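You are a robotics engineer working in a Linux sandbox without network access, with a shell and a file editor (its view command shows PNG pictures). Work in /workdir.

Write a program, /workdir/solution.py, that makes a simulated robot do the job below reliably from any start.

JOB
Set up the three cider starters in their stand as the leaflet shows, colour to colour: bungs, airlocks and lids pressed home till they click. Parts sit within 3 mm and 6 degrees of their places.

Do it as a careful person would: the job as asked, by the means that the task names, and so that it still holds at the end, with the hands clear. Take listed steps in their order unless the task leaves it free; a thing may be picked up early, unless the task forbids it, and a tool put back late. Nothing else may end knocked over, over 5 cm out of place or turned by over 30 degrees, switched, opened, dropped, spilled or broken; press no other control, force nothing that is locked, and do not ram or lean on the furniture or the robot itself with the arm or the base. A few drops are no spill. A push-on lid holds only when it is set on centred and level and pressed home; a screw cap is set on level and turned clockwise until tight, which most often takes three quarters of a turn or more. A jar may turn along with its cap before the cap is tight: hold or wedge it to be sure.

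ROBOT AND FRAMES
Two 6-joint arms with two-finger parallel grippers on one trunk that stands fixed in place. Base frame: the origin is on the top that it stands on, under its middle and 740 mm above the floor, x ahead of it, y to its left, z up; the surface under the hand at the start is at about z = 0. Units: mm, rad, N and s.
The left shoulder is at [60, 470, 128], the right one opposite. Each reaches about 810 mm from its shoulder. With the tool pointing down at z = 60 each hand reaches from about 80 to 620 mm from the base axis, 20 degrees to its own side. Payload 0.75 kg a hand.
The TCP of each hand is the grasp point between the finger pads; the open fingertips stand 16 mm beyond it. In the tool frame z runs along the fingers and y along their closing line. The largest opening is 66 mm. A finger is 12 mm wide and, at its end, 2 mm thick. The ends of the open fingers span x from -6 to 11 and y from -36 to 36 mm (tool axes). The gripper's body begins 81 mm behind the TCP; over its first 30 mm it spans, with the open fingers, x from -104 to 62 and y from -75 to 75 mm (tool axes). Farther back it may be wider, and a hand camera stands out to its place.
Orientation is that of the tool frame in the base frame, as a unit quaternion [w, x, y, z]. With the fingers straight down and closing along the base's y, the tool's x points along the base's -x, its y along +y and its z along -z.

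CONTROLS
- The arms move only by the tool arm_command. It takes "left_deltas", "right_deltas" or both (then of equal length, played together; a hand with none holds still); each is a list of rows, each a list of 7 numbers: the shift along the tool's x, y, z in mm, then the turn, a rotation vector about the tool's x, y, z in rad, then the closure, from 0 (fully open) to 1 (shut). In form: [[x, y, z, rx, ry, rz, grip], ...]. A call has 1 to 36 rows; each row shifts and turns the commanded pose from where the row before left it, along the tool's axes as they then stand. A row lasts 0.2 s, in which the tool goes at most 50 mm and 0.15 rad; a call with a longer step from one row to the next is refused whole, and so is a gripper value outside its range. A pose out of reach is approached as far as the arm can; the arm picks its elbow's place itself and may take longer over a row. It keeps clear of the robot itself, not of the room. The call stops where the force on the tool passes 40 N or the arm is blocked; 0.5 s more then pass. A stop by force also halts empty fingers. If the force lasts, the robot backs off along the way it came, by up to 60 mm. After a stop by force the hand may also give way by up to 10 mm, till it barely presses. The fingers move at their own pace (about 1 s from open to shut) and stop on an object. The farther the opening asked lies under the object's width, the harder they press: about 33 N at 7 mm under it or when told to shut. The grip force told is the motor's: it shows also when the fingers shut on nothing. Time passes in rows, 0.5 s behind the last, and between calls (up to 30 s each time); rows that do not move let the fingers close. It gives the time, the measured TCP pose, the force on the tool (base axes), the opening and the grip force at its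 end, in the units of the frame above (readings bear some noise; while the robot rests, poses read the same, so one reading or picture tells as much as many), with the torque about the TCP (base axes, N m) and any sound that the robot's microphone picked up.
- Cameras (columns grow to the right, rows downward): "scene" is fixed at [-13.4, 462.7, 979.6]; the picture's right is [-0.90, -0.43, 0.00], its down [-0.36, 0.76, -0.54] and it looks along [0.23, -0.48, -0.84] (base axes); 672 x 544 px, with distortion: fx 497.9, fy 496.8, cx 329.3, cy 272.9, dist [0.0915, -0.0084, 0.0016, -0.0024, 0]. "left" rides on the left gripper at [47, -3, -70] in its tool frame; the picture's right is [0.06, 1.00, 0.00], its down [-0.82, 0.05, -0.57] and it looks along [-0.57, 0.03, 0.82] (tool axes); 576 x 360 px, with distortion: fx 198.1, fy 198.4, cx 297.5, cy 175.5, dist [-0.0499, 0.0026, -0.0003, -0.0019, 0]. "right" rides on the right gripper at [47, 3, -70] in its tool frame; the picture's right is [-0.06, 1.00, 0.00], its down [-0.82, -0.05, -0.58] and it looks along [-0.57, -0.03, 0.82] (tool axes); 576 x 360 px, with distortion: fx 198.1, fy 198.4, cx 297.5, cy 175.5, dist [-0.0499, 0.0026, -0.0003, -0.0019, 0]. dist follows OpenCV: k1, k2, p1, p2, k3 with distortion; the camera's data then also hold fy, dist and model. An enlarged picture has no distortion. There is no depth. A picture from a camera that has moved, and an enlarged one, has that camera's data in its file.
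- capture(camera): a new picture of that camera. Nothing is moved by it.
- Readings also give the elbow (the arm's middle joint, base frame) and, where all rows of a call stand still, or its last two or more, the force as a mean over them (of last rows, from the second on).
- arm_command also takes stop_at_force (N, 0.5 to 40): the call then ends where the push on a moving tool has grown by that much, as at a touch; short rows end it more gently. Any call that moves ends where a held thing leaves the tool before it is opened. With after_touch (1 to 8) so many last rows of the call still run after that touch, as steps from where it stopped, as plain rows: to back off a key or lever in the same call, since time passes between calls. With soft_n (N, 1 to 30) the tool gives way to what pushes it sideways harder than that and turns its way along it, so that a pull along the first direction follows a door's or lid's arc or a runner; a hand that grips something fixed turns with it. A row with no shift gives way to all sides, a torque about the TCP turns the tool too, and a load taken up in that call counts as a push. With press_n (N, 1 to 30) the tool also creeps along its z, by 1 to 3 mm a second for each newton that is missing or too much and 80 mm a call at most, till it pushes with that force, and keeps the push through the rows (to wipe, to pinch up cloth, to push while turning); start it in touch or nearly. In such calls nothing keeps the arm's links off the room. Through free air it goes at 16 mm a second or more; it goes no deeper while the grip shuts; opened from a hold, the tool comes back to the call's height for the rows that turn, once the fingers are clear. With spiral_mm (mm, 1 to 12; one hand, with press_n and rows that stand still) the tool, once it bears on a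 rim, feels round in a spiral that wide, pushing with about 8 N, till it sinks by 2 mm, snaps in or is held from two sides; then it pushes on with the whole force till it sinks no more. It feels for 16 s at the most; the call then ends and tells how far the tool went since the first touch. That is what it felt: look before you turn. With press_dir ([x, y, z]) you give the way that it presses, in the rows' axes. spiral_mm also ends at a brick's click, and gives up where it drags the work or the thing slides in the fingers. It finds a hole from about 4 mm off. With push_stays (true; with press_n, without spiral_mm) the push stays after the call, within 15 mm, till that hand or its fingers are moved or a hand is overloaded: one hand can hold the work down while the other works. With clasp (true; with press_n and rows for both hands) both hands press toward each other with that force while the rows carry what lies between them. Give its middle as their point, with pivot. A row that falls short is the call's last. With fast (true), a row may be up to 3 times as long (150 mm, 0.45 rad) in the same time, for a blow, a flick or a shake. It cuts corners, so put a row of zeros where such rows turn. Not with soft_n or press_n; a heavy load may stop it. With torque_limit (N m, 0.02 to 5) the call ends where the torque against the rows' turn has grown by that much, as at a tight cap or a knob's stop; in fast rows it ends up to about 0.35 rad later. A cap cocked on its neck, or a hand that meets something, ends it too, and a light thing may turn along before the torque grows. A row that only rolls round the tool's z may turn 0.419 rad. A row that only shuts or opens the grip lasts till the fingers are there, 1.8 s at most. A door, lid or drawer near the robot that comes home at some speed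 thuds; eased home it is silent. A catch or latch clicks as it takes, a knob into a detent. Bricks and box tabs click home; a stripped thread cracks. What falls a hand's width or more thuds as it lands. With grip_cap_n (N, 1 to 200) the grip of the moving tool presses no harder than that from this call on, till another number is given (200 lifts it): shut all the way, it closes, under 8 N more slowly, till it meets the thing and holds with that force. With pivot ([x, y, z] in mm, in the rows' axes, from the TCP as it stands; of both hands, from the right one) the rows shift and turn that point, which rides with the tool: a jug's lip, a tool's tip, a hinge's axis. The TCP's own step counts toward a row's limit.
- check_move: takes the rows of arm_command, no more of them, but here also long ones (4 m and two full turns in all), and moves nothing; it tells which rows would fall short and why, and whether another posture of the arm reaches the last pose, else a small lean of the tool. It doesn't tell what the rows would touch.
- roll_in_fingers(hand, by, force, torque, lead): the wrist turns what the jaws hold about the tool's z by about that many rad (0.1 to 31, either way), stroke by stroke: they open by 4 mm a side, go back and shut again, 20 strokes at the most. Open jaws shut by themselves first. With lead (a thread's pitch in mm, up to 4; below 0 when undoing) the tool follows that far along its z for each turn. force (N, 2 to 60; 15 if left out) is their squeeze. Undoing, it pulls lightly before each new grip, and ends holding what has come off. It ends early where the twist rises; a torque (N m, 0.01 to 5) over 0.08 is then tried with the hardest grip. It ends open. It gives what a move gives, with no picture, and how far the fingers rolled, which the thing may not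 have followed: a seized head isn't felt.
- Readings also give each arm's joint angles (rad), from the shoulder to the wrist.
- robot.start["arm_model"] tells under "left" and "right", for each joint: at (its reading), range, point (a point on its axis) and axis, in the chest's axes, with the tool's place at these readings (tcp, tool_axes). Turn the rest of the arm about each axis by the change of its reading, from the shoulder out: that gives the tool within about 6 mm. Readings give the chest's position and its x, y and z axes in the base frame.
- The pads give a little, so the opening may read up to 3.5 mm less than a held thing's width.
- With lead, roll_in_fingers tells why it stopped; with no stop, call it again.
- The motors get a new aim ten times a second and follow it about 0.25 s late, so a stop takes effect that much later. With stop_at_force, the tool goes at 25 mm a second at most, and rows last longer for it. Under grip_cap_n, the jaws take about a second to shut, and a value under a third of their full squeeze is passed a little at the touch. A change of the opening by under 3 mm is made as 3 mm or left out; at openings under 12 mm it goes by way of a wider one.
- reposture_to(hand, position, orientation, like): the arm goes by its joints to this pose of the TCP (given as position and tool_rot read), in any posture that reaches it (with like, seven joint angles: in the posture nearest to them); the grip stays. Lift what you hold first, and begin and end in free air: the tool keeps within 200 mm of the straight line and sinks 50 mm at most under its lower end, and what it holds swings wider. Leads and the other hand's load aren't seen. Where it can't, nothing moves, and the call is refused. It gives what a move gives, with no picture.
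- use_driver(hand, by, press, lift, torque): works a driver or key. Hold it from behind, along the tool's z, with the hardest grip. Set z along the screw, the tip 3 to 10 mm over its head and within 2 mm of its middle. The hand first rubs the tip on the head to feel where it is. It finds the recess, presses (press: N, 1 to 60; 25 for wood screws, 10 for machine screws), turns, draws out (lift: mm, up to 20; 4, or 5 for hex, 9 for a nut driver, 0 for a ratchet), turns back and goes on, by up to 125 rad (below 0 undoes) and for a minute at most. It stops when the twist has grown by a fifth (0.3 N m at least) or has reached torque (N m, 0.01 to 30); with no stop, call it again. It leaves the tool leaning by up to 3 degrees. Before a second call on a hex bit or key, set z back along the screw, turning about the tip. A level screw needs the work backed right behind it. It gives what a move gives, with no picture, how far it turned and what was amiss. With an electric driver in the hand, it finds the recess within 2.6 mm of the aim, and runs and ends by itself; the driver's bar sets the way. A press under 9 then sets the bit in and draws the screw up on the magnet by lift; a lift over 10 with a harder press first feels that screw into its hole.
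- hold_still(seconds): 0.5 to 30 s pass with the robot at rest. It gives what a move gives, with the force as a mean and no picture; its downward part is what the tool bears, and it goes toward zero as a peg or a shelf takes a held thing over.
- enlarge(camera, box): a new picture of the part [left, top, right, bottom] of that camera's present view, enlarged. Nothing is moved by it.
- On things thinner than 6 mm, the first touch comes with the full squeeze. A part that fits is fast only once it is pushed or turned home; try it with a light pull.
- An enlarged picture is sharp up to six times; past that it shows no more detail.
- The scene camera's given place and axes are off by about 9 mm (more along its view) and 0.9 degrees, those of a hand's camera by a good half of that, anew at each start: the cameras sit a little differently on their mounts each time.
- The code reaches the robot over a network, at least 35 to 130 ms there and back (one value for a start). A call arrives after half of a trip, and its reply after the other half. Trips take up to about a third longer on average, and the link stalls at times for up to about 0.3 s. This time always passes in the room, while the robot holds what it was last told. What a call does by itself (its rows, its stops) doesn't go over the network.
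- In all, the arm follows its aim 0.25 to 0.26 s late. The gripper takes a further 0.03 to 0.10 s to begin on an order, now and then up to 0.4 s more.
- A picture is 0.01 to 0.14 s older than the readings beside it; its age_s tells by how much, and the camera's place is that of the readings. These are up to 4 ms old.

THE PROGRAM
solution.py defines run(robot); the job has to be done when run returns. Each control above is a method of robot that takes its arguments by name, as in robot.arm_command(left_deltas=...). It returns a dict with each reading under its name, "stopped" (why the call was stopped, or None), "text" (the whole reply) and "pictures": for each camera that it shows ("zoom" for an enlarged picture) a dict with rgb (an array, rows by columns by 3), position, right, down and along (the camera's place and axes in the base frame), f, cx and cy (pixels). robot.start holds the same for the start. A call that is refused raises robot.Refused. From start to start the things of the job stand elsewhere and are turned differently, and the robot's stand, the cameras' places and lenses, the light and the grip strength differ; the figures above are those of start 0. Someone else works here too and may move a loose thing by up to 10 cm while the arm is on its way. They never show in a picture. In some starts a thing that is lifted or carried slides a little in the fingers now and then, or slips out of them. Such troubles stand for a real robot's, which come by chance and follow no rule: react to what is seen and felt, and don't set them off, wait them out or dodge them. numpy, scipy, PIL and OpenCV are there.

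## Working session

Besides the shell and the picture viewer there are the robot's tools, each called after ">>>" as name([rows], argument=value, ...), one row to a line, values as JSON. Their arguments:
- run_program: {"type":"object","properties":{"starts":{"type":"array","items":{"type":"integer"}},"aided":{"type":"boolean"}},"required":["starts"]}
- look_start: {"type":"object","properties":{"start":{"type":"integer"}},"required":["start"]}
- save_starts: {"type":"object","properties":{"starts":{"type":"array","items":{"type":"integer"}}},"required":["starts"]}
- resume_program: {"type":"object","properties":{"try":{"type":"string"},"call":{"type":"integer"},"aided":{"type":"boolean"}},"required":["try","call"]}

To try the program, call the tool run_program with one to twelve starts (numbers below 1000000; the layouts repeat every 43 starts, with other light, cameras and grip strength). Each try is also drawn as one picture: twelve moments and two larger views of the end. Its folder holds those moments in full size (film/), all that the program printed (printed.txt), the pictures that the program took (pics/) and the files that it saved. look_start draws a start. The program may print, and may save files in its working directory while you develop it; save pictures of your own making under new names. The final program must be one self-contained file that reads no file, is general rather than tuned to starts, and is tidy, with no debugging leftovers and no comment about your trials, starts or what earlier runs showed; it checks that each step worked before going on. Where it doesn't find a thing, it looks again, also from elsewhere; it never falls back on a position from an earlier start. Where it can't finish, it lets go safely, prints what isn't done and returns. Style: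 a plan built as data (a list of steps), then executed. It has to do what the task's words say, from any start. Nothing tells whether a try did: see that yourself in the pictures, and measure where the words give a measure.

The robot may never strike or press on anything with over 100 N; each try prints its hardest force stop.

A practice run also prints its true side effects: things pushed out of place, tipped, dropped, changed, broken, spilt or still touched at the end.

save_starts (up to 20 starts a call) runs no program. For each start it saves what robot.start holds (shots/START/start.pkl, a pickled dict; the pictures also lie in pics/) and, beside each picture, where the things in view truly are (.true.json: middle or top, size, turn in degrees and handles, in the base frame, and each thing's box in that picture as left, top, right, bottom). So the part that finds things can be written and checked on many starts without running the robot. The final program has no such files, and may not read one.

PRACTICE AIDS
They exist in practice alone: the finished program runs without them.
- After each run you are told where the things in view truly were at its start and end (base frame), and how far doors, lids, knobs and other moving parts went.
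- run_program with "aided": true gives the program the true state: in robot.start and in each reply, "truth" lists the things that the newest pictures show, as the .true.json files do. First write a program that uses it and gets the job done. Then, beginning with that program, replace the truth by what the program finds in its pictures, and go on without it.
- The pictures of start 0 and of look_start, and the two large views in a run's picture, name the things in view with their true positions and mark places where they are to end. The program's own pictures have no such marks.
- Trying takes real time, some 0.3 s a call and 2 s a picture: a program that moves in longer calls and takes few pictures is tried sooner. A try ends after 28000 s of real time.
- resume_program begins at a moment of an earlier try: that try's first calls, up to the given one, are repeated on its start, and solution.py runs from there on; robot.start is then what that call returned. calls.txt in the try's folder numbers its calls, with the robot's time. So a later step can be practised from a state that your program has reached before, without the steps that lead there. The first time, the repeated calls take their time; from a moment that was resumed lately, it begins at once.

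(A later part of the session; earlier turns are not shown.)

```bash
cd /workdir && wc -l src/*.py && cat dev/full.py && cat build.sh
```

```text
  142 src/10_base.py
  485 src/20_vision.py
   65 src/30_kin.py
  227 src/40_arm.py
   72 src/50_calib.py
   64 src/60_room.py
  305 src/70_world.py
  224 src/80_plan.py
  364 src/90_job.py
 1948 total

# ---- dev instrumentation
import json
DEV=type('D',(),{})(); DEV.R=None; DEV.G=frame(); DEV.lines=[]; DEV.truth={}; DEV.seen=[]
def note(*a):
    DEV.lines.append('%4d t%4.0f '%(len(DEV.R.log),DEV.R.t)+' '.join(str(x) for x in a))
def true_of(t,near=None):
    for e in DEV.R.log[:-12:-1]:
        c=[x for k,cc,x in truth_list(e['reply']) if (k,cc)==(t.kind,t.colour)]
        if c:
            x=min(c,key=lambda x:0 if near is None else norm(np.array(x['centre'])-near))
            return np.array(x['centre']),x['tilt']
    return np.full(3,np.nan),-1
def vs(t,pose):
    if pose is None: return 'lost'
    p=origin(DEV.G@pose); c,tilt=true_of(t,p)
    return 'est-true %s tilt %.0f/%s true %s'%((p-c).round(1),np.degrees(np.arccos(np.clip(pose[2,2],-1,1))),tilt,c)
def wrap_(cls,name,before=None,after=None):
    f=getattr(cls,name)
    def g(self,*a,**k):
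        if before: before(self,*a,**k)
        try: r=f(self,*a,**k)
        except Trouble as e:
            if after and name.startswith('see_'): after(self,None,*a,**k)
            raise
        if after: after(self,r,*a,**k)
        return r
    setattr(cls,name,g)
_fit=fit_shape
def fit_shape(views,edges,colour,guess,*a,**k):
    r=_fit(views,edges,colour,guess,*a,**k); DEV.fit=r
    if DEV.R and DEV.R.tag and len(views)==1 and DEV.R.log[-1]['name'] in('capture','enlarge') and DEV.inside:
        DEV.R.log[-1].setdefault('fits',[]).append(dict(pose=views[0].pose,edges=[(e.points,e.ink,e.inner,e.seen_from) for e in edges],colour=colour,guess=guess,fit=r.pose,support=r.support,blocked=np.packbits(views[0].ink['blocked']>0),light=views[0].light))
    return r
DEV.inside=False
def tag(s): DEV.R.tag=s; DEV.inside=True
def sup():
    DEV.inside=False; F=DEV.R.log[-1].get('fits') or [dict(support=-1)]
    return 'sup %.2f/%.2f'%(F[0]['support'],max(f['support'] for f in F))
def lean_(hand): return round(np.degrees(np.arctan2(-hand[2,0],-hand[2,2])))
wrap_(Job,'see_part',lambda s,a,t,r:(tag('part %s'%t),setattr(DEV,'p0',t.pose)),lambda s,f,a,t,r:note('  see_part',t,sup(),'moved',None if t.pose is None else gap(DEV.p0,t.pose)[:3].round(1),vs(t,t.pose)))
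wrap_(Job,'see_held',lambda s,a:(tag('held %s'%a.held),setattr(DEV,'p0',a.in_hand)),lambda s,f,a:note('  see_held',a.held,sup(),'w',a.opening,'dG',(origin(a.in_hand)-origin(DEV.p0)).round(1),np.degrees(swing(axis(DEV.p0),axis(a.in_hand))).round(0),vs(a.held,a.pose@a.in_hand)))
wrap_(Job,'see_stand',lambda s,a:tag('stand'),lambda s,f,a:note('  see_stand',sup(),vs(s.world.stand,s.world.stand.pose)))
wrap_(Job,'see_starter',lambda s,a,c:(tag('top %s'%s.world.starter(c)[-1]),setattr(DEV,'top',s.world.starter(c)[-1]),setattr(DEV,'p0',s.world.feet[c])),lambda s,f,a,c:note('  see_starter',DEV.top,sup(),'moved',(s.world.feet[c]-DEV.p0).round(1),vs(DEV.top,DEV.top.pose)))
for n in ('pick','finish','search'): wrap_(Job,n,lambda s,t,*a,n=n:(note(n.upper(),t,*a),setattr(DEV.R,'tag',n+' '+str(t))))
wrap_(Job,'put',lambda s,a,*r:(note('PUT',a.held,*r,a.name,'lean',a.grip.lean,lean_(inverse(a.in_hand))),setattr(DEV.R,'tag','put '+str(a.held))))
class Abort(BaseException): pass
DEV.mishaps=0; DEV.limit=10; DEV.tmax=2600
def _rec(s,a):
    if a.name!='left': return
    DEV.inside=False
    note('RECOVER',sys.exc_info()[1]); DEV.mishaps+=1
    if DEV.mishaps>=DEV.limit: raise Abort()
wrap_(Job,'recover',_rec)
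def _time(s,*a,**k):
    if DEV.R.t>DEV.tmax: raise Abort()
wrap_(Job,'travel',_time)
wrap_(Job,'travel',None,lambda s,r,a,g:note('  at',a.name,origin(a.pose).round(0),'q',a.q.round(2),'miss',gap(a.true_pose(g),a.pose)[:3].round(1)))
wrap_(Arm,'descend',None,lambda s,r,p,h:note('    descend',h[-1],'miss',gap(nudge(p,h[-1]*Z),s.pose)[:3].round(1),np.degrees(gap(p,s.pose)[3:]).round(1)))
def _sunk(s,r,p,st,push=0.):
    e=DEV.R.log[-1]['reply']; t=s.held
    note('    sink %.1f push %.0f'%(st,push),'off',gap(p,s.pose)[:3].round(1),np.degrees(gap(p,s.pose)[3:]).round(1),'Fz',e[s.name+'_force'][2],e.get('heard',''))
wrap_(Arm,'sink',None,_sunk)
wrap_(Job,'spot_part',lambda s,a,v,t:tag('spot %s'%t),lambda s,f,a,v,t:note('  spot',t,sup(),'lost' if t.lost else vs(t,t.pose)))
wrap_(Job,'see_table',lambda s,a:setattr(DEV.R,'tag','table'))
_bell=bell_showing
def bell_showing(v,f):
    r=_bell(v,f); note('    white',r); return r
def _cmd(s,r,rows,**k):
    if r['stopped'] or r.get('heard'): note('    !!',s.name,r['stopped'],r.get('heard'),'F',r[s.name+'_force'],'w',s.opening)
wrap_(Arm,'command',None,_cmd)
def _surveyed(w,r): DEV.G=check_world(w,dict(truth=list({(x['name'],tuple(x['centre'])):x for e in DEV.R.log for x in e['reply'].get('truth') or []}.values())))
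wrap_(World,'first_survey',None,_surveyed)
import sys
_run=run
def run(robot):
    R=DEV.R=Rec(robot)
    try: _run(R)
    except Abort: print('ABORT')
    except Exception: print(traceback.format_exc()[-1500:])
    finally:
        print('calls',len(R.log),'t',R.t)
        open('trace.txt','w').write('\n'.join(DEV.lines)+'\n')
        for e in R.log:
            for p in e['reply'].get('pictures',{}).values(): p['jpg']=cv2.imencode('.webp',np.asarray(p.pop('rgb')),[cv2.IMWRITE_WEBP_QUALITY,101])[1]
        R.save(G=DEV.G)
#!/bin/bash
# ./build.sh -> final; ./build.sh dev/x.py -> with dev recorder and x.py
cd /workdir; if [ $# -gt 0 ]; then cat src/*.py dev/rec.py "$@" > solution.py; else cat src/*.py > solution.py; fi
python3 -m py_compile solution.py && rm -rf __pycache__
```

```bash
cd /workdir && cat src/10_base.py src/30_kin.py src/40_arm.py
```

```text
"""Sets up the three cider starters in their stand, in the leaflet's order.

The hand cameras find the things by their colour and outline.  The same
sightings calibrate both arms.  Each step of PLAN fetches one part, by way of
the table if one arm cannot do it alone, fits it and checks that it is home.
Units are mm, rad and N, in the base frame unless said otherwise.
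"""
from contextlib import contextmanager, suppress
from dataclasses import dataclass, replace
from functools import cache
from itertools import permutations

import cv2
import numpy as np
from scipy.sparse.csgraph import dijkstra
from scipy.spatial.transform import Rotation

COLOURS = ("yellow", "green", "red")
KINDS = ("bottle", "bung", "airlock", "bell", "lid")
HANDS = ("left", "right")
X, Y, Z = np.eye(3)
DOWN = np.diag([-1.0, 1.0, -1.0])


@dataclass
class Fitting:
    """How a kind of part goes into a starter."""
    height: float      # of its middle above the table, once it is home
    entry: float       # this far above its place it first meets what takes it
    let_go: float      # this far above its place it is let go
    push: float = 0    # how hard it is pushed before that


FITTINGS = {
    "bottle": Fitting(height=69, entry=24, let_go=-3),
    "bung": Fitting(height=131, entry=12, let_go=1),
    "airlock": Fitting(height=157, entry=20, let_go=1, push=14),
    "bell": Fitting(height=165, entry=42, let_go=23),
    "lid": Fitting(height=189, entry=6.5, let_go=1),
}
PLAN = [
    ("survey",),
    ("make_room",),
    ("fit_all", "bottle"),
    ("fit_all", "bung"),
    ("fit_all", "airlock"),
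    ("fit_all", "bell"),
    ("fit_all", "lid"),
]


class Trouble(Exception):
    """A move or a check did not turn out as planned."""


# ---------------------------------------------------------------- geometry

def rot(vector):
    vector = np.asarray(vector, float)
    return Rotation.from_rotvec(vector.reshape(-1, 3)).as_matrix().reshape(vector.shape[:-1] + (3, 3))


def rotvec(matrix):
    return Rotation.from_matrix(matrix).as_rotvec()


def norm(v):
    return np.linalg.norm(v, axis=-1)


def unit(v):
    return v / np.maximum(norm(v), 1e-12)[..., None]


def ramp(value, low, high):
    return np.clip((value - low) / (high - low), 0, 1)


def wrap(angle):
    return (angle + np.pi) % (2 * np.pi) - np.pi


def skew(v):
    return np.array([[0, -v[2], v[1]], [v[2], 0, -v[0]], [-v[1], v[0], 0]])


def swing(a, b):
    """The shortest turn, as a rotation vector, from direction a to direction b."""
    cross = np.cross(a, b)
    return unit(cross) * np.arctan2(norm(cross), a @ b)


def heading(yaw):
    return np.array([np.cos(yaw), np.sin(yaw), 0.0])


def grid(*axes):
    return np.stack(np.meshgrid(*axes, indexing="ij"), -1).reshape(-1, len(axes)).astype(float)


def frame(position=(0, 0, 0), rotation=np.eye(3)):
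    """Poses as 4 x 4 matrices."""
    position, rotation = np.asarray(position, float), np.asarray(rotation, float)
    pose = np.zeros(np.broadcast_shapes(position.shape[:-1], rotation.shape[:-2]) + (4, 4))
    pose[..., :3, :3], pose[..., :3, 3], pose[..., 3, 3] = rotation, position, 1
    return pose


def inverse(pose):
    return np.linalg.inv(pose)


def place(pose, points):
    return points @ np.swapaxes(pose[..., :3, :3], -1, -2) + pose[..., None, :3, 3]


def origin(pose):
    return pose[..., :3, 3]


def axis(pose):
    return pose[..., :3, 2]


def tilt(pose):
    return np.arccos(np.clip(pose[..., 2, 2], -1, 1))


def nudge(pose, shift=(0, 0, 0), turn=(0, 0, 0)):
    """The pose shifted, and turned about its own origin, along the outer axes."""
    return frame(origin(pose) + shift, rot(turn) @ pose[..., :3, :3])


def gap(a, b):
    """The shift and the turn that lead from pose a to pose b."""
    return np.r_[origin(b) - origin(a), rotvec(b[:3, :3] @ a[:3, :3].T)]


def hand_pose(yaw, lean=0.0):
    """Fingers down, or leaning towards the heading yaw; the camera is on the near side."""
    return rot(np.multiply.outer(yaw, Z)) @ rot(np.multiply.outer(lean, -Y)) @ DOWN


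# -------------------------------------------------------------- kinematics

class Chain:
    """One arm's six joints: pan, shoulder, elbow, roll, wrist and tool roll."""

    JOINTS = [0, 1, 3, 4, 5, 6]
    TOOL = np.array([[0, 0, 1.0], [0, 1, 0], [-1, 0, 0]])

    def __init__(self, model, chest):
        points, at = np.array(model["point"]), model["at"]
        side = np.sign(model["axis"][0][2])
        self.signs = np.array([side, 1, 1, side, 1, side])
        self.limits = np.array(model["range"])[self.JOINTS]
        self.shoulder = points[1] + chest
        upper = points[3] - points[1]
        self.lengths = norm(np.array([upper, points[5] - points[3], model["tcp"] - points[5]]))
        self.bend = np.arctan2(upper @ heading(side * at[0]), upper[2]) - at[1]

    def angles(self, readings):
        return np.array(readings)[self.JOINTS] * self.signs

    def links(self, q):
        """The tool's pose, and each joint's axis and a point on it."""
        q = np.asarray(q)
        turn = lambda about, angle: rot(np.multiply.outer(angle, about))
        pan = turn(Z, q[..., 0])
        fore = pan @ turn(Y, q[..., 1] + q[..., 2] - np.pi / 2)
        hand = fore @ turn(X, q[..., 3]) @ turn(Y, q[..., 4])
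        elbow = self.shoulder + self.lengths[0] * (pan @ turn(Y, q[..., 1] + self.bend))[..., 2]
        wrist = elbow + self.lengths[1] * fore[..., 0]
        pose = frame(wrist + self.lengths[2] * hand[..., 0], hand @ turn(X, q[..., 5]) @ self.TOOL)
        shoulder = np.broadcast_to(self.shoulder, elbow.shape)
        axes = np.stack([pan[..., 2], pan[..., 1], pan[..., 1], fore[..., 0], hand[..., 1], hand[..., 0]], -2)
        return pose, axes, np.stack([shoulder, shoulder, elbow, wrist, wrist, wrist], -2)

    def pose(self, q):
        return self.links(q)[0]

    def jacobian(self, q):
        pose, axes, points = self.links(q)
        return np.swapaxes(np.concatenate([np.cross(axes, origin(pose)[..., None, :] - points), axes], -1), -1, -2)

    def solve(self, pose, flipped=False):
        """The joint angles for tool poses, with the elbow up; NaN where out of reach."""
        upper, fore, tool = self.lengths
        wrist = origin(pose) - tool * axis(pose) - self.shoulder
        pan, span = np.arctan2(wrist[..., 1], wrist[..., 0]), norm(wrist)
        with np.errstate(invalid="ignore"):
            at_shoulder = np.arccos((upper ** 2 + span ** 2 - fore ** 2) / (2 * upper * span))
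            at_elbow = np.arccos((upper ** 2 + fore ** 2 - span ** 2) / (2 * upper * fore))
        lift = np.arccos(wrist[..., 2] / span) - at_shoulder - self.bend
        elbow = np.pi - at_elbow + self.bend
        forearm = rot(np.multiply.outer(pan, Z)) @ rot(np.multiply.outer(np.nan_to_num(lift + elbow) - np.pi / 2, Y))
        rest = np.swapaxes(forearm, -1, -2) @ pose[..., :3, :3] @ self.TOOL.T
        s = np.where(flipped, -1, 1)
        return np.stack([pan, lift, elbow, np.arctan2(s * rest[..., 1, 0], -s * rest[..., 2, 0]),
                         s * np.arccos(np.clip(rest[..., 0, 0], -1, 1)),
                         np.arctan2(s * rest[..., 0, 1], s * rest[..., 0, 2])], -1)

    def room(self, q):
        """How far the joints are from their stops and from the stretched elbow."""
        low = np.maximum(self.limits[:, 0], [-9, -9, self.bend + 0.1, -9, -9, -9])
        return np.nan_to_num(np.minimum(q - low, self.limits[:, 1] - q).min(-1), nan=-1)


# -------------------------------------------------------------------- arms

class Arm:
    """One arm: its readings, its calibration and its moves.  `pose` is where the hand truly is."""

    # Expected size of the errors that calibration finds: the arm's base (shift, turn), five joint
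    # offsets, four joints' sag, two link lengths and the camera's mount (shift, turn).
    ERROR_SPREAD = np.r_[[6, 6, 3], np.radians([0.4, 0.4, 1.5]), np.radians([1, 1, 3, 3, 3]),
                         np.radians([0.15] * 4), [0.7, 0.7], [6, 6, 6], np.radians([0.7] * 3)]
    STIFFNESS = np.array([43, 265, 227, 10.4, 37, 10.4]) * 1000
    PUSHES = (0, 3.5, 7, 10.5, 14, 17.5, 21, 25, 30, 36)
    MAX_ROWS = 36

    def __init__(self, robot, name):
        self.robot, self.name = robot, name
        self.side = 1 if name == "left" else -1
        self.chain = Chain(robot.start["arm_model"][name], np.array(robot.start["chest position"]))
        self.errors = np.zeros(len(self.ERROR_SPREAD))
        self.closure = 0.0
        self.grip, self.held, self.in_hand = None, None, None
        self.clicked = False
        self.lead = np.zeros(6)
        self.take(robot.start)
        self.wide = View(robot.start["pictures"][name])
        self.mount = inverse(self.pose) @ self.wide.pose

    def take(self, reply):
        """Keeps the readings of a reply."""
        w, x, y, z = reply[self.name + "_tool_rot"]
        reading = frame(reply[self.name + "_position"], Rotation.from_quat([x, y, z, w]).as_matrix())
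        q = self.chain.angles(reply[self.name + "_joint angles"])
        for _ in range(2):
            slope = self.chain.jacobian(q) * np.array([10] * 3 + [1500] * 3)[:, None]
            miss = gap(self.chain.pose(q), reading) * np.array([10] * 3 + [1500] * 3)
            q = q + np.linalg.solve(slope.T @ slope + np.eye(6) * 500 ** 2, slope.T @ miss)
        self.q = q
        self.opening = reply[self.name + "_gripper_width"]

    def true_pose(self, q, errors=None):
        """Where the hand is at these joint readings."""
        e = self.errors if errors is None else errors
        pose, axes, points = self.chain.links(q)
        levers = np.cross(axes, origin(pose)[..., None, :] - points)[..., 1:5, 2] / 300
        slip = np.zeros(np.broadcast_shapes(np.shape(q), e[..., :6].shape))
        slip[..., 1:] += e[..., 6:11]
        slip[..., 1:5] += e[..., 11:15] * levers
        pose, _, points = self.chain.links(q + slip)
        stretch = (unit(np.diff(points[..., 1:4, :], axis=-2)) * e[..., 15:17, None]).sum(-2)
        tilt = frame(self.chain.shoulder + e[..., :3], rot(e[..., 3:6]))
        return tilt @ frame(stretch - self.chain.shoulder) @ pose

    def camera_in_hand(self, errors=None):
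        e = self.errors if errors is None else errors
        return frame(origin(self.mount) + e[..., 17:20], rot(e[..., 20:23]) @ self.mount[:3, :3])

    def camera_pose(self, q, errors=None):
        return self.true_pose(q, errors) @ self.camera_in_hand(errors)

    @property
    def pose(self):
        return self.true_pose(self.q)

    def joints(self, pose, flipped=False):
        """The joint readings at which the hand truly has these poses; NaN where out of reach."""
        e = self.errors
        base = frame(self.chain.shoulder + e[:3], rot(e[3:6])) @ frame(-self.chain.shoulder)
        return self.chain.solve(inverse(base) @ pose, flipped) - np.r_[0, e[6:11]]

    def exact_joints(self, pose, near):
        """The joint readings for one pose, in the posture of the readings `near`."""
        q = np.array(near)
        weights = np.array([1] * 3 + [150] * 3)
        for _ in range(6):
            slope = self.chain.jacobian(q) * weights[:, None]
            miss = gap(self.true_pose(q), pose) * weights
            q = q + np.clip(np.linalg.solve(slope.T @ slope + np.eye(6) * 25, slope.T @ miss), -0.3, 0.3)
        return q

    def call(self, control, **arguments):
        try:
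            return getattr(self.robot, control)(**arguments)
        except self.robot.Refused as refusal:
            raise Trouble(refusal) from None

    def command(self, rows, **options):
        reply = self.call("arm_command", **{self.name + "_deltas": np.asarray(rows, float).tolist()}, **options)
        self.take(reply)
        self.clicked |= any(sound in str(reply.get("heard")) for sound in ("snap", "click"))
        return reply

    def softness(self, q):
        """How far each joint sags, and how far it trails its command before it moves."""
        reach = norm((origin(self.chain.pose(q)) - self.chain.shoulder)[..., :2])[..., None] / 1000
        shoulder = np.eye(6)[1] * reach
        return (np.array([0, 0, 7, 0, 0, 0]) + 39 * shoulder) / 1000, (np.array([3, 7, 5, 1.5, 2, 2]) + 22 * shoulder) / 1000

    def give(self, q):
        """How far the hand gives way to each newton of a vertical push."""
        slope = self.chain.jacobian(q)
        return norm((slope[..., :3, :] * slope[..., 2:3, :] / self.STIFFNESS).sum(-1))

    def steps(self, path):
        """The shifts and turns, along the tool's axes, that lead from one set of joint angles to the next."""
        poses = self.chain.pose(path)
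        steps = inverse(poses[:-1]) @ poses[1:]
        return np.c_[origin(steps), rotvec(steps[:, :3, :3])]

    def strides(self, path):
        """How many rows each of those steps takes at the top speed."""
        steps = self.steps(path)
        return np.maximum(norm(steps[:, :3]) / 32, norm(steps[:, 3:]) / 0.1)

    def follow(self, goals, pace=1.0, push=None):
        """Turns the joints evenly to each goal in turn; `pace` is the share of the top speed.

        The command leads each joint by its stiction and, in touch with something, by what a downward `push` takes."""
        start, (sag, stiction) = self.q, self.softness(self.q)
        lead = np.clip(self.lead, -stiction, stiction)
        load, wanted = self.lead - lead, -(push or 0) * self.chain.jacobian(start)[2] / self.STIFFNESS
        aims = [start + self.lead - sag]
        for goal in goals:
            lead = np.where(abs(goal - start) > 0.0008, np.sign(goal - start) * self.softness(goal)[1], lead)
            ends = [q + lead + extra - self.softness(q)[0] for q, extra in ((start, load), (goal, wanted))]
            count = max(12 * self.strides(np.linspace(*ends, 13)).max(), abs(goal - start).max() / 0.13)
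            first, *others = np.linspace(*ends, int(count / pace) + 2)[1:]
            aims += [*np.linspace(aims[-1], first, int(self.strides([aims[-1], first])[0] / 1.3) + 2)[1:], *others]
            start, load = goal, wanted
        rows = np.c_[self.steps(aims), np.full(len(aims) - 1, self.closure)]
        for part in np.array_split(rows, -(-len(rows) // self.MAX_ROWS)):
            reply = self.command(part)
            if reply["stopped"] or any("out of reach" in key for key in reply):
                self.lead = np.zeros(6)
                raise Trouble((reply["stopped"] or "the %s arm cannot get there" % self.name).split(";")[0])
        self.lead = lead if push is None else start + lead + load - self.q

    def go(self, poses, pace=0.3, push=None):
        """Moves the hand through poses nearby."""
        self.follow([self.exact_joints(pose, self.q) for pose in poses], pace, push)

    def glide(self, pose, pace=0.5):
        """Moves the hand along a straight line."""
        way = gap(self.pose, pose)
        shares = np.linspace(0, 1, int(norm(way[:3]) / 40) + 2)[1:, None]
        self.go(nudge(self.pose, way[:3] * shares, way[3:] * shares), pace)

    def descend(self, pose, heights):
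        """Comes straight down towards a pose by way of these heights, and makes up for each miss."""
        for height in heights:
            self.glide(nudge(pose, height * Z), 0.4)
        for _ in range(4):
            miss = origin(pose) + heights[-1] * Z - origin(self.pose)
            if norm(miss[:2]) < 1.0 and abs(miss[2]) < 1.5:
                break
            if miss[2] < -8:
                raise Trouble("something is in the way of the %s hand" % self.name)
            self.go([nudge(self.pose, 0.8 * miss)])

    def sink(self, pose, step, push=0.0):
        """Goes a step down the vertical through a pose, against whatever is there.  Gives the height left."""
        miss = 0.6 * gap(self.pose, pose)
        self.go([nudge(self.pose, np.r_[miss[:2], -step], miss[3:])], 0.3, push)
        return self.pose[2, 3] - pose[2, 3]

    def lower(self, pose, height, push=2.0):
        """Sinks towards a height above a pose until it is there or something bears the hand.  Gives the height left."""
        left = self.pose[2, 3] - pose[2, 3]
        for _ in range(12):
            before, left = left, self.sink(pose, np.clip(left - height, 1, 6), push if left < height + 3 or height < 5 else 0)
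            if left < height + 0.7 or before - left < 0.7:
                break
        return left

    def push_home(self, pose, hardest):
        """Pushes down harder and harder until a click is heard or the robot stops the push."""
        with suppress(Trouble):
            for push in self.PUSHES:
                if not self.clicked and push <= hardest:
                    self.sink(pose, np.clip(self.pose[2, 3] - pose[2, 3], 1, 1 if push else 6), push)

    def rise(self):
        self.glide(nudge(self.pose, HOVER * Z))
        self.wait()

    def relax(self):
        self.follow([self.q], 0.5, 0.0)

    def wait(self, **options):
        self.command([[0] * 6 + [self.closure]], **options)

    def set_opening(self, opening, squeeze=200):
        self.closure = float(np.clip(1 - opening / 66, 0, 1))
        self.wait(grip_cap_n=squeeze)

    def look(self, box=None):
        """A picture from the hand's camera, whole or enlarged."""
        if box is None:
            view = self.wide = View(self.call("capture", camera=self.name)["pictures"][self.name])
        else:
            view = View(self.call("enlarge", camera=self.name, box=[int(b) for b in box])["pictures"]["zoom"], self.wide.light)
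        view.arm, view.q, view.pose = self, self.q, self.camera_pose(self.q)
        return view

    def zoom(self, points):
        """An enlarged picture that holds the given points; the fingers are masked."""
        wide = self.wide
        pixels = wide.project(place(wide.pose @ inverse(self.camera_pose(self.q)), points))
        half = np.clip((np.ptp(pixels, axis=0) / 2 / wide.size).max() + 0.04, 0.12, 0.5) * wide.size
        middle = np.clip((pixels.min(0) + pixels.max(0)) / 2, half, wide.size - half)
        view = self.look(np.r_[middle - half, middle + half])
        view.ink["blocked"][:] = 0
        view.block([Edge(finger[finger[:, 2] > -40, :3]) for finger in np.split(finger_balls(self.opening), 2)], self.pose)
        return view

    def grips(self):
        return -8 < self.opening - self.grip.width < 3

    def hold(self, thing, pose):
        """Notes that a thing is between the fingers, at this pose in the hand."""
        along = axis(pose)
        across = unit(np.cross(Y, along))
        self.held, self.in_hand = thing, frame(origin(pose), np.c_[across, np.cross(along, across), along])

    def aim(self, pose):
        """The hand's pose that brings the held thing to a pose with the least turn."""
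        now = self.pose @ self.in_hand
        return frame(origin(pose), rot(swing(axis(now), axis(pose))) @ now[:3, :3]) @ inverse(self.in_hand)
```

```bash
cd /workdir && cat src/80_plan.py && cat src/60_room.py
```

```text
# ---------------------------------------------------------------- planning

@dataclass
class Grip:
    """How the fingers meet a part."""
    hands: np.ndarray      # the hand's poses in the part's frame, one for each of SPINS
    lean: float            # degrees between the fingers and the part's axis
    cost: float            # of working at a starter with this lean
    width: float           # of the part between the fingers
    opening: float         # of the fingers as they come and go
    squeeze: float         # with none, the fingertips rest on the part's top


def grips(leans, width, opening, squeeze, height, depth, lowest=-np.inf):
    """A grip for each lean.  The fingers meet the part at `height` along its axis, `depth` beyond the TCP;
    their tips stay above the height `lowest`."""
    found = []
    for lean, cost in leans.items():
        turn = hand_pose(SPINS, np.radians(lean))
        touch = (2.5 + (0 if squeeze else 5) * np.sign(lean)) * X + depth * Z
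        poses = frame(height * Z - turn @ touch, turn)
        tips = place(poses, np.array([[-2.3, 0, 16], [7.7, 0, 16]]))[..., 2].min()
        found.append(Grip(nudge(poses, max(lowest - tips, 0) * Z), lean, cost, width, opening, squeeze))
    return found


SPINS = np.radians(span(0, 345, 15))
UPRIGHT = {12: 0, 0: 0.2, 25: 0.6, -12: 0.8, -25: 2, 38: np.inf}
STEEP = {12: 0, 0: 0.2, 25: 0.3, -12: 0.8, 38: 1, -25: 1.5, 50: 3, 60: 5}
SIDEWAYS = {55: 0, 65: 0.3, 78: 0.8, 90: 1.5, 30: 0, 12: 0} | dict.fromkeys((105, 120, -60, -75, -90, -105, -120), 20)
TURNING = dict.fromkeys((45, -45, 90, -90, 135, -135), np.inf)
GRIPS = {
    "bottle": grips(UPRIGHT, 34, 52, 200, height=57, depth=3, lowest=41),
    "bung": grips(STEEP, 33, 49, 10, height=7, depth=9, lowest=1),
    "airlock": grips(SIDEWAYS, 33.6, 50, 200, height=2, depth=5, lowest=-12),
    "bell": grips(STEEP, 22, 38, 10, height=13, depth=11, lowest=7),
    "lid": grips(STEEP, 41, 57, 10, height=1, depth=11, lowest=-3.3),
}
# For a part that has fallen over and has to be turned on the table first.
TURNS = {
    "bottle": grips(TURNING | {55: np.inf}, 56, 66, 200, height=0, depth=4),
    "bung": grips(TURNING, 33, 49, 10, height=6, depth=9),
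    "airlock": grips(TURNING, 33.6, 50, 200, height=10, depth=5),
    "bell": grips(TURNING, 22, 38, 10, height=0, depth=9),
    "lid": grips(TURNING, 41, 57, 10, height=0, depth=11),
}
PRESSES = {
    "bung": grips(STEEP, 0, 18, 0, height=13, depth=16, lowest=13),
    "airlock": grips(STEEP, 33.6, 50, 200, height=22, depth=5, lowest=-12),
    "lid": grips(STEEP, 0, 20, 0, height=5.5, depth=16, lowest=5.5),
}
HOVER = 55
RELAY_COST = 2.5


@dataclass
class Way:
    """A way to hold a part at a pose: the hand's pose in the part's frame, and the joint readings above it."""
    cost: float
    arm: Arm
    grip: Grip
    pose: np.ndarray
    hand: np.ndarray
    above: np.ndarray


def arm_ways(world, arm, thing, pose, options):
    """For each of these grips, the best way to hold a thing at a pose; its cost is infinite if there is none."""
    opening = max(grip.opening for grip in options)
    poses = pose @ np.array([grip.hands for grip in options])
    lowest = place(poses, finger_balls(opening)[:, :3])[..., 2].min(-1)
    poses = np.repeat(nudge(poses, np.clip(2 - lowest, 0, 5)[..., None] * Z)[:, :, None], 2, 2)
    slant = abs(poses[..., 2, 1])
    q, above = both = np.stack([arm.joints(nudge(poses, z * Z), np.array([False, True])) for z in (0, HOVER)])
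    room, wrist = arm.chain.room(both).min(0), np.nan_to_num(abs(both[..., 4]).min(0))
    good = (room > 0.07) & (wrist > 0.25) & (np.nan_to_num(abs(q - above)).max(-1) < 0.7) & (slant < 0.45) & (origin(poses)[..., 2] > 150 * poses[..., 2, 2])
    cost = np.full(room.shape, np.inf)
    if good.any():
        clear = world.clearance(arm, np.linspace(q[good], above[good], 3), opening, [thing]).min(0)
        cost[good] = (np.where(clear > 2.5, (np.maximum(8 - clear, 0) / 3) ** 2 - clear / 100, np.inf)
                      + (np.maximum(0.35 - room[good], 0) / 0.2) ** 2 + (np.maximum(0.7 - wrist[good], 0) / 0.4) ** 2
                      + (np.maximum(0.95 - above[good][:, 2], 0) / 0.3) ** 2
                      + abs(q[good]) @ [0, 0, 0, 0.3, 0, 0.1] + 0.3 * (q[good][:, 4] < 0)
                      + 6 * slant[good] + 0.5 * arm.give(q[good]) + world.misgivings(arm, above[good]))
    best = [(k, *np.unravel_index(np.argmin(row), row.shape)) for k, row in enumerate(cost)]
    return [Way(cost[at], arm, options[at[0]], pose, inverse(pose) @ poses[at], above[at]) for at in best]


def ways(world, thing, pose, options, arms=None):
    return [way for arm in arms or world.arms for way in arm_ways(world, arm, thing, pose, options)]


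def starter_ways(world, thing, pose, options, arms=None):
    return [replace(way, cost=way.cost + way.grip.cost) for way in ways(world, thing, pose, options, arms)]


def costs(options):
    return np.array([way.cost for way in options])


def cheapest(options, trouble):
    way = min(options, key=lambda way: way.cost, default=None)
    if way is None or way.cost == np.inf:
        raise Trouble(trouble)
    return way


def grips_for(thing):
    return GRIPS[thing.kind] + (TURNS[thing.kind] if thing.askew() else [])


def free_poses(world, thing):
    """Poses on the free table that suit one arm or both: in a part's usual rest, and half way there if it is askew."""
    spots = grid(span(-20, 600, 20), span(-600, 600, 20), [10])
    size = 65 if thing.kind == "bottle" and thing.askew() else 35
    room = world.room_for(spots[:, None] + np.multiply.outer([0, 100], Z), np.array([size, 50]), [thing])
    left, right = (((norm((spots - arm.chain.shoulder)[:, :2]) - 370) / 100) ** 2 for arm in world.arms)
    cramped = np.where(room < 12, np.inf, -np.minimum(room, 30) / 15)
    for reach in [left + right] * 6 + [2 * left, 2 * right] * 4:
        k = np.argmin(reach + cramped)
        if cramped[k] < np.inf:
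            yield from (nudge(pose, spots[k] * [1, 1, 0]) for pose in rest_poses(RESTS[thing.kind][:1 + thing.askew()], 6))
        cramped[norm(spots - spots[k]) < 70] = np.inf


def relays(world, thing, last):
    """Where a part could be put down on its way.  `last` is the cost of each arm and grip at the way's end.

    Gives the poses, the cost of each arm and grip at each pose, and the cost of going on from each."""
    with world.imagine(thing.kind, COLOURS):
        poses = list(free_poses(world, thing))
        table = np.array([costs(ways(world, thing, pose, grips_for(thing))) for pose in poses]).reshape(len(poses), len(last))
    ends = last
    for _ in range(3):
        onward = RELAY_COST + (table + ends).min(1)
        ends = np.minimum(last, (table + onward[:, None]).min(0, initial=np.inf))
    return poses, table, onward


def plan_pick(world, thing, goal, direct):
    """The best way to pick a part up, so as to take it to its goal directly or by way of the table."""
    picks = ways(world, thing, thing.pose, grips_for(thing))
    last = costs(starter_ways(world, thing, goal, grips_for(thing)))
    rest = last if direct else last + np.inf
    if (costs(picks) + rest).min() > costs(picks).min() + last.min() + RELAY_COST + 1:
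        _, table, onward = relays(world, thing, last)
        rest = np.minimum(rest, (table + onward[:, None]).min(0, initial=np.inf))
    return cheapest([replace(way, cost=way.cost + cost) for way, cost in zip(picks, rest)], "no way to move the %s" % thing)


def plan_put(world, arm, goal, direct):
    """The best way to put the held part down: at its goal, or on the table on its way there.  With no goal, anywhere."""
    thing = arm.held
    held = [replace(arm.grip, hands=frame(rotation=rot(SPINS[:, None] * Z)) @ inverse(arm.in_hand))]
    options = starter_ways(world, thing, goal, held, [arm]) if direct else []
    last = np.zeros(2 * len(grips_for(thing))) if goal is None else costs(starter_ways(world, thing, goal, grips_for(thing)))
    if costs(options).min(initial=np.inf) > last.min() + RELAY_COST + 1:
        poses, _, onward = relays(world, thing, last)
        with world.imagine(thing.kind, COLOURS):
            for k in np.argsort(onward):
                if onward[k] < costs(options).min(initial=np.inf):
                    options += [replace(way, cost=way.cost + onward[k]) for way in arm_ways(world, arm, thing, poses[k], held)]
    return cheapest(options, "no way to put the %s down" % thing)


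def plan_press(world, thing):
    """The best way to press a part in its starter, or just to look at it there."""
    options = PRESSES.get(thing.kind, GRIPS[thing.kind])
    return cheapest(starter_ways(world, thing, thing.pose if thing.kind in PRESSES else world.goal(thing.kind, thing.starter), options),
                    "no way to get at the %s" % thing)


def plan_order(world, kind):
    """The order of the starters in which no part stands in the way of a later one."""

    @cache
    def cost(colour, before):
        with world.imagine(kind, before):
            return costs(starter_ways(world, None, world.goal(kind, colour), GRIPS[kind])).min(initial=100)

    return min(permutations(COLOURS), key=lambda order: sum(cost(c, frozenset(order[:k])) for k, c in enumerate(order)))


def hemmed_in(world, thing):
    """Whether the starters, as they grow, will make a part hard to get at."""
    now = costs(ways(world, thing, thing.pose, grips_for(thing))).min()
    with world.imagine(thing.kind, COLOURS):
        return costs(ways(world, thing, thing.pose, grips_for(thing))).min() > now + RELAY_COST


def route(world, arm, goal):
    """Joint waypoints to a goal that keep clear of everything, and keep a bottle upright."""
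    ends = np.array([arm.q, goal])
    lifted = [arm.joints(nudge(arm.true_pose(q), z * Z), q[4] < 0) for q in ends for z in (30, 70, 120, 180)]
    mixed = np.linspace(*ends, 100) + world.random.normal(size=(100, 6)) * [0.25, 0.3, 0.3, 0.1, 0.3, 0.3]
    spots = np.linspace(*origin(arm.true_pose(ends)), 240) + world.random.uniform([-120, -120, 0], [80, 120, 150], (240, 3))
    level = arm.joints(frame(spots, rot(world.random.uniform(-np.pi, np.pi, (240, 1)) * Z) @ arm.pose[:3, :3]), arm.q[4] < 0)
    nodes = np.vstack([ends, lifted, world.station(arm, *world.PARK), mixed, level])
    nodes = nodes[(arm.chain.room(nodes) > 0.05) | (np.arange(len(nodes)) < 2)]
    room = world.travel_room(arm, nodes)
    nodes, room = (v[(room > 15) | (np.arange(len(room)) < 2)] for v in (nodes, room))
    lengths = norm((nodes[:, None] - nodes) * [2, 2, 2, 0.7, 1, 0.4]) + 0.3
    checked = set()
    for _ in range(600 if room[1] > 0 else 0):
        _, previous = dijkstra(lengths, indices=0, return_predecessors=True)
        if previous[1] < 0:
            break
        way = [1]
        while way[0]:
            way.insert(0, previous[way[0]])
        for a, b in zip(way, way[1:]):
            if (a, b) not in checked:
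                path = np.linspace(nodes[a], nodes[b], int(lengths[a, b] * 14) + 3)
                run = np.r_[0, np.cumsum(norm(np.diff(origin(arm.chain.pose(path)), axis=0)))]
                needed = np.minimum(np.minimum(room[a] + 0.1 * run, room[b] + 0.1 * (run[-1] - run)), 22) - 2
                if (world.travel_room(arm, path) < needed).any():
                    lengths[a, b] = lengths[b, a] = np.inf
                    break
                checked.add((a, b))
        else:
            return nodes[way[1:]]
    raise Trouble("no clear way for the %s arm" % arm.name)


# --------------------------------------------------------------- clearance

def balls(points, radius):
    return np.c_[points, np.full(len(points), radius)]


def finger_balls(opening):
    z = np.array([16, 9, 1, -9, -20, -33, -47, -61, -75])
    back, front, thick = (np.interp(-z, [-16, 20, 60], v) for v in ([-2.3, -15.2, -20], [7.7, 15, 20], [1.5, 17.6, 32]))
    points = np.vstack([np.c_[x, y + opening / 2, z] for x, y in
                        ((back, 0 * z), (front, 0 * z), (back, thick / 3), (front, thick), ((back + front) / 2, thick))])
    return balls(np.r_[points, points * [1, -1, 1]], 0)


# The hand's body and camera, and the forearm and upper arm by their share of the link: balls with a margin.
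HAND_BALLS = np.vstack([
    balls(grid([-17, 17], span(-66, 66, 22), [-94]), 17),
    balls(grid([48], [-9, 9], [-70, -90]), 19),
    balls(grid([-82, -55], [-12, 12], [-113, -130]), 26),
    balls(grid([-15, 15], [-15, 15], [-115, -140]), 30),
    balls(grid([0], [0], [-170, -200]), 40),
])
# Solids of each kind: (half sizes of a box, or radius and half height of a cylinder; height of the middle).
SOLIDS = {
    "stand": [((150, 48, 16), 0)], "lost stand": [((250, 150, 16), 0)], "holder": [((85, 22, 13), 0)],
    "bottle": [((28, 44), -17), ((23, 4), 31), ((17, 13), 48)],
    "bung": [((16.5, 7), 6), ((11.7, 6), -7)], "airlock": [((17, 23), 10), ((4, 10), -23)],
    "bell": [((11, 17), 0)], "lid": [((20.5, 5.5), 0)],
    "mast": [((56, 40), 40), ((38, 600), 600)], "base": [((112, 10), 10), ((76, 75), 75)],
    "leaflet": [((3, 212, 145), 143)], "prop": [((60, 212, 60), 60)],
}


def surface(kind):
    """Points on a part's surface, in its own frame."""
    profile = [(size[0], z + h) for size, z in SOLIDS[kind] for h in np.linspace(-size[1], size[1], 2 + int(size[1] / 15))]
    return rings(*profile)[::4]


def bodies(kind):
    """The outlines of a thing's solids."""
    return [Edge(z * Z + (grid(*np.outer(size, [-1, 1])) if len(size) == 3 else rings((size[0], -size[1]), size))) for size, z in SOLIDS[kind]]


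def distance(kind, pose, points):
    """The distance of points from a thing's surface; below zero inside."""
    local, least = (points - origin(pose)) @ pose[:3, :3], np.inf
    for size, z in SOLIDS[kind]:
        flat = abs(local - z * Z)
        over = (flat if len(size) == 3 else np.stack([norm(flat[..., :2]), flat[..., 2]], -1)) - size
        least = np.minimum(least, norm(np.maximum(over, 0)) + np.minimum(over.max(-1), 0))
    return least


def arm_balls(arm, q, opening):
    """Balls (x, y, z, radius) that cover an arm at the joint readings q."""
    pose = arm.true_pose(q)
    elbow, wrist = np.moveaxis(arm.chain.links(q)[2][..., 2:4, None, :], -3, 0)
    share = np.linspace(0, 1, 7)[:, None]
    hand = np.vstack([finger_balls(opening), HAND_BALLS])
    points = np.concatenate([place(pose, hand[:, :3]), elbow + share * (wrist - elbow)], -2)
    return points, np.r_[hand[:, 3], [50] * len(share)]
```

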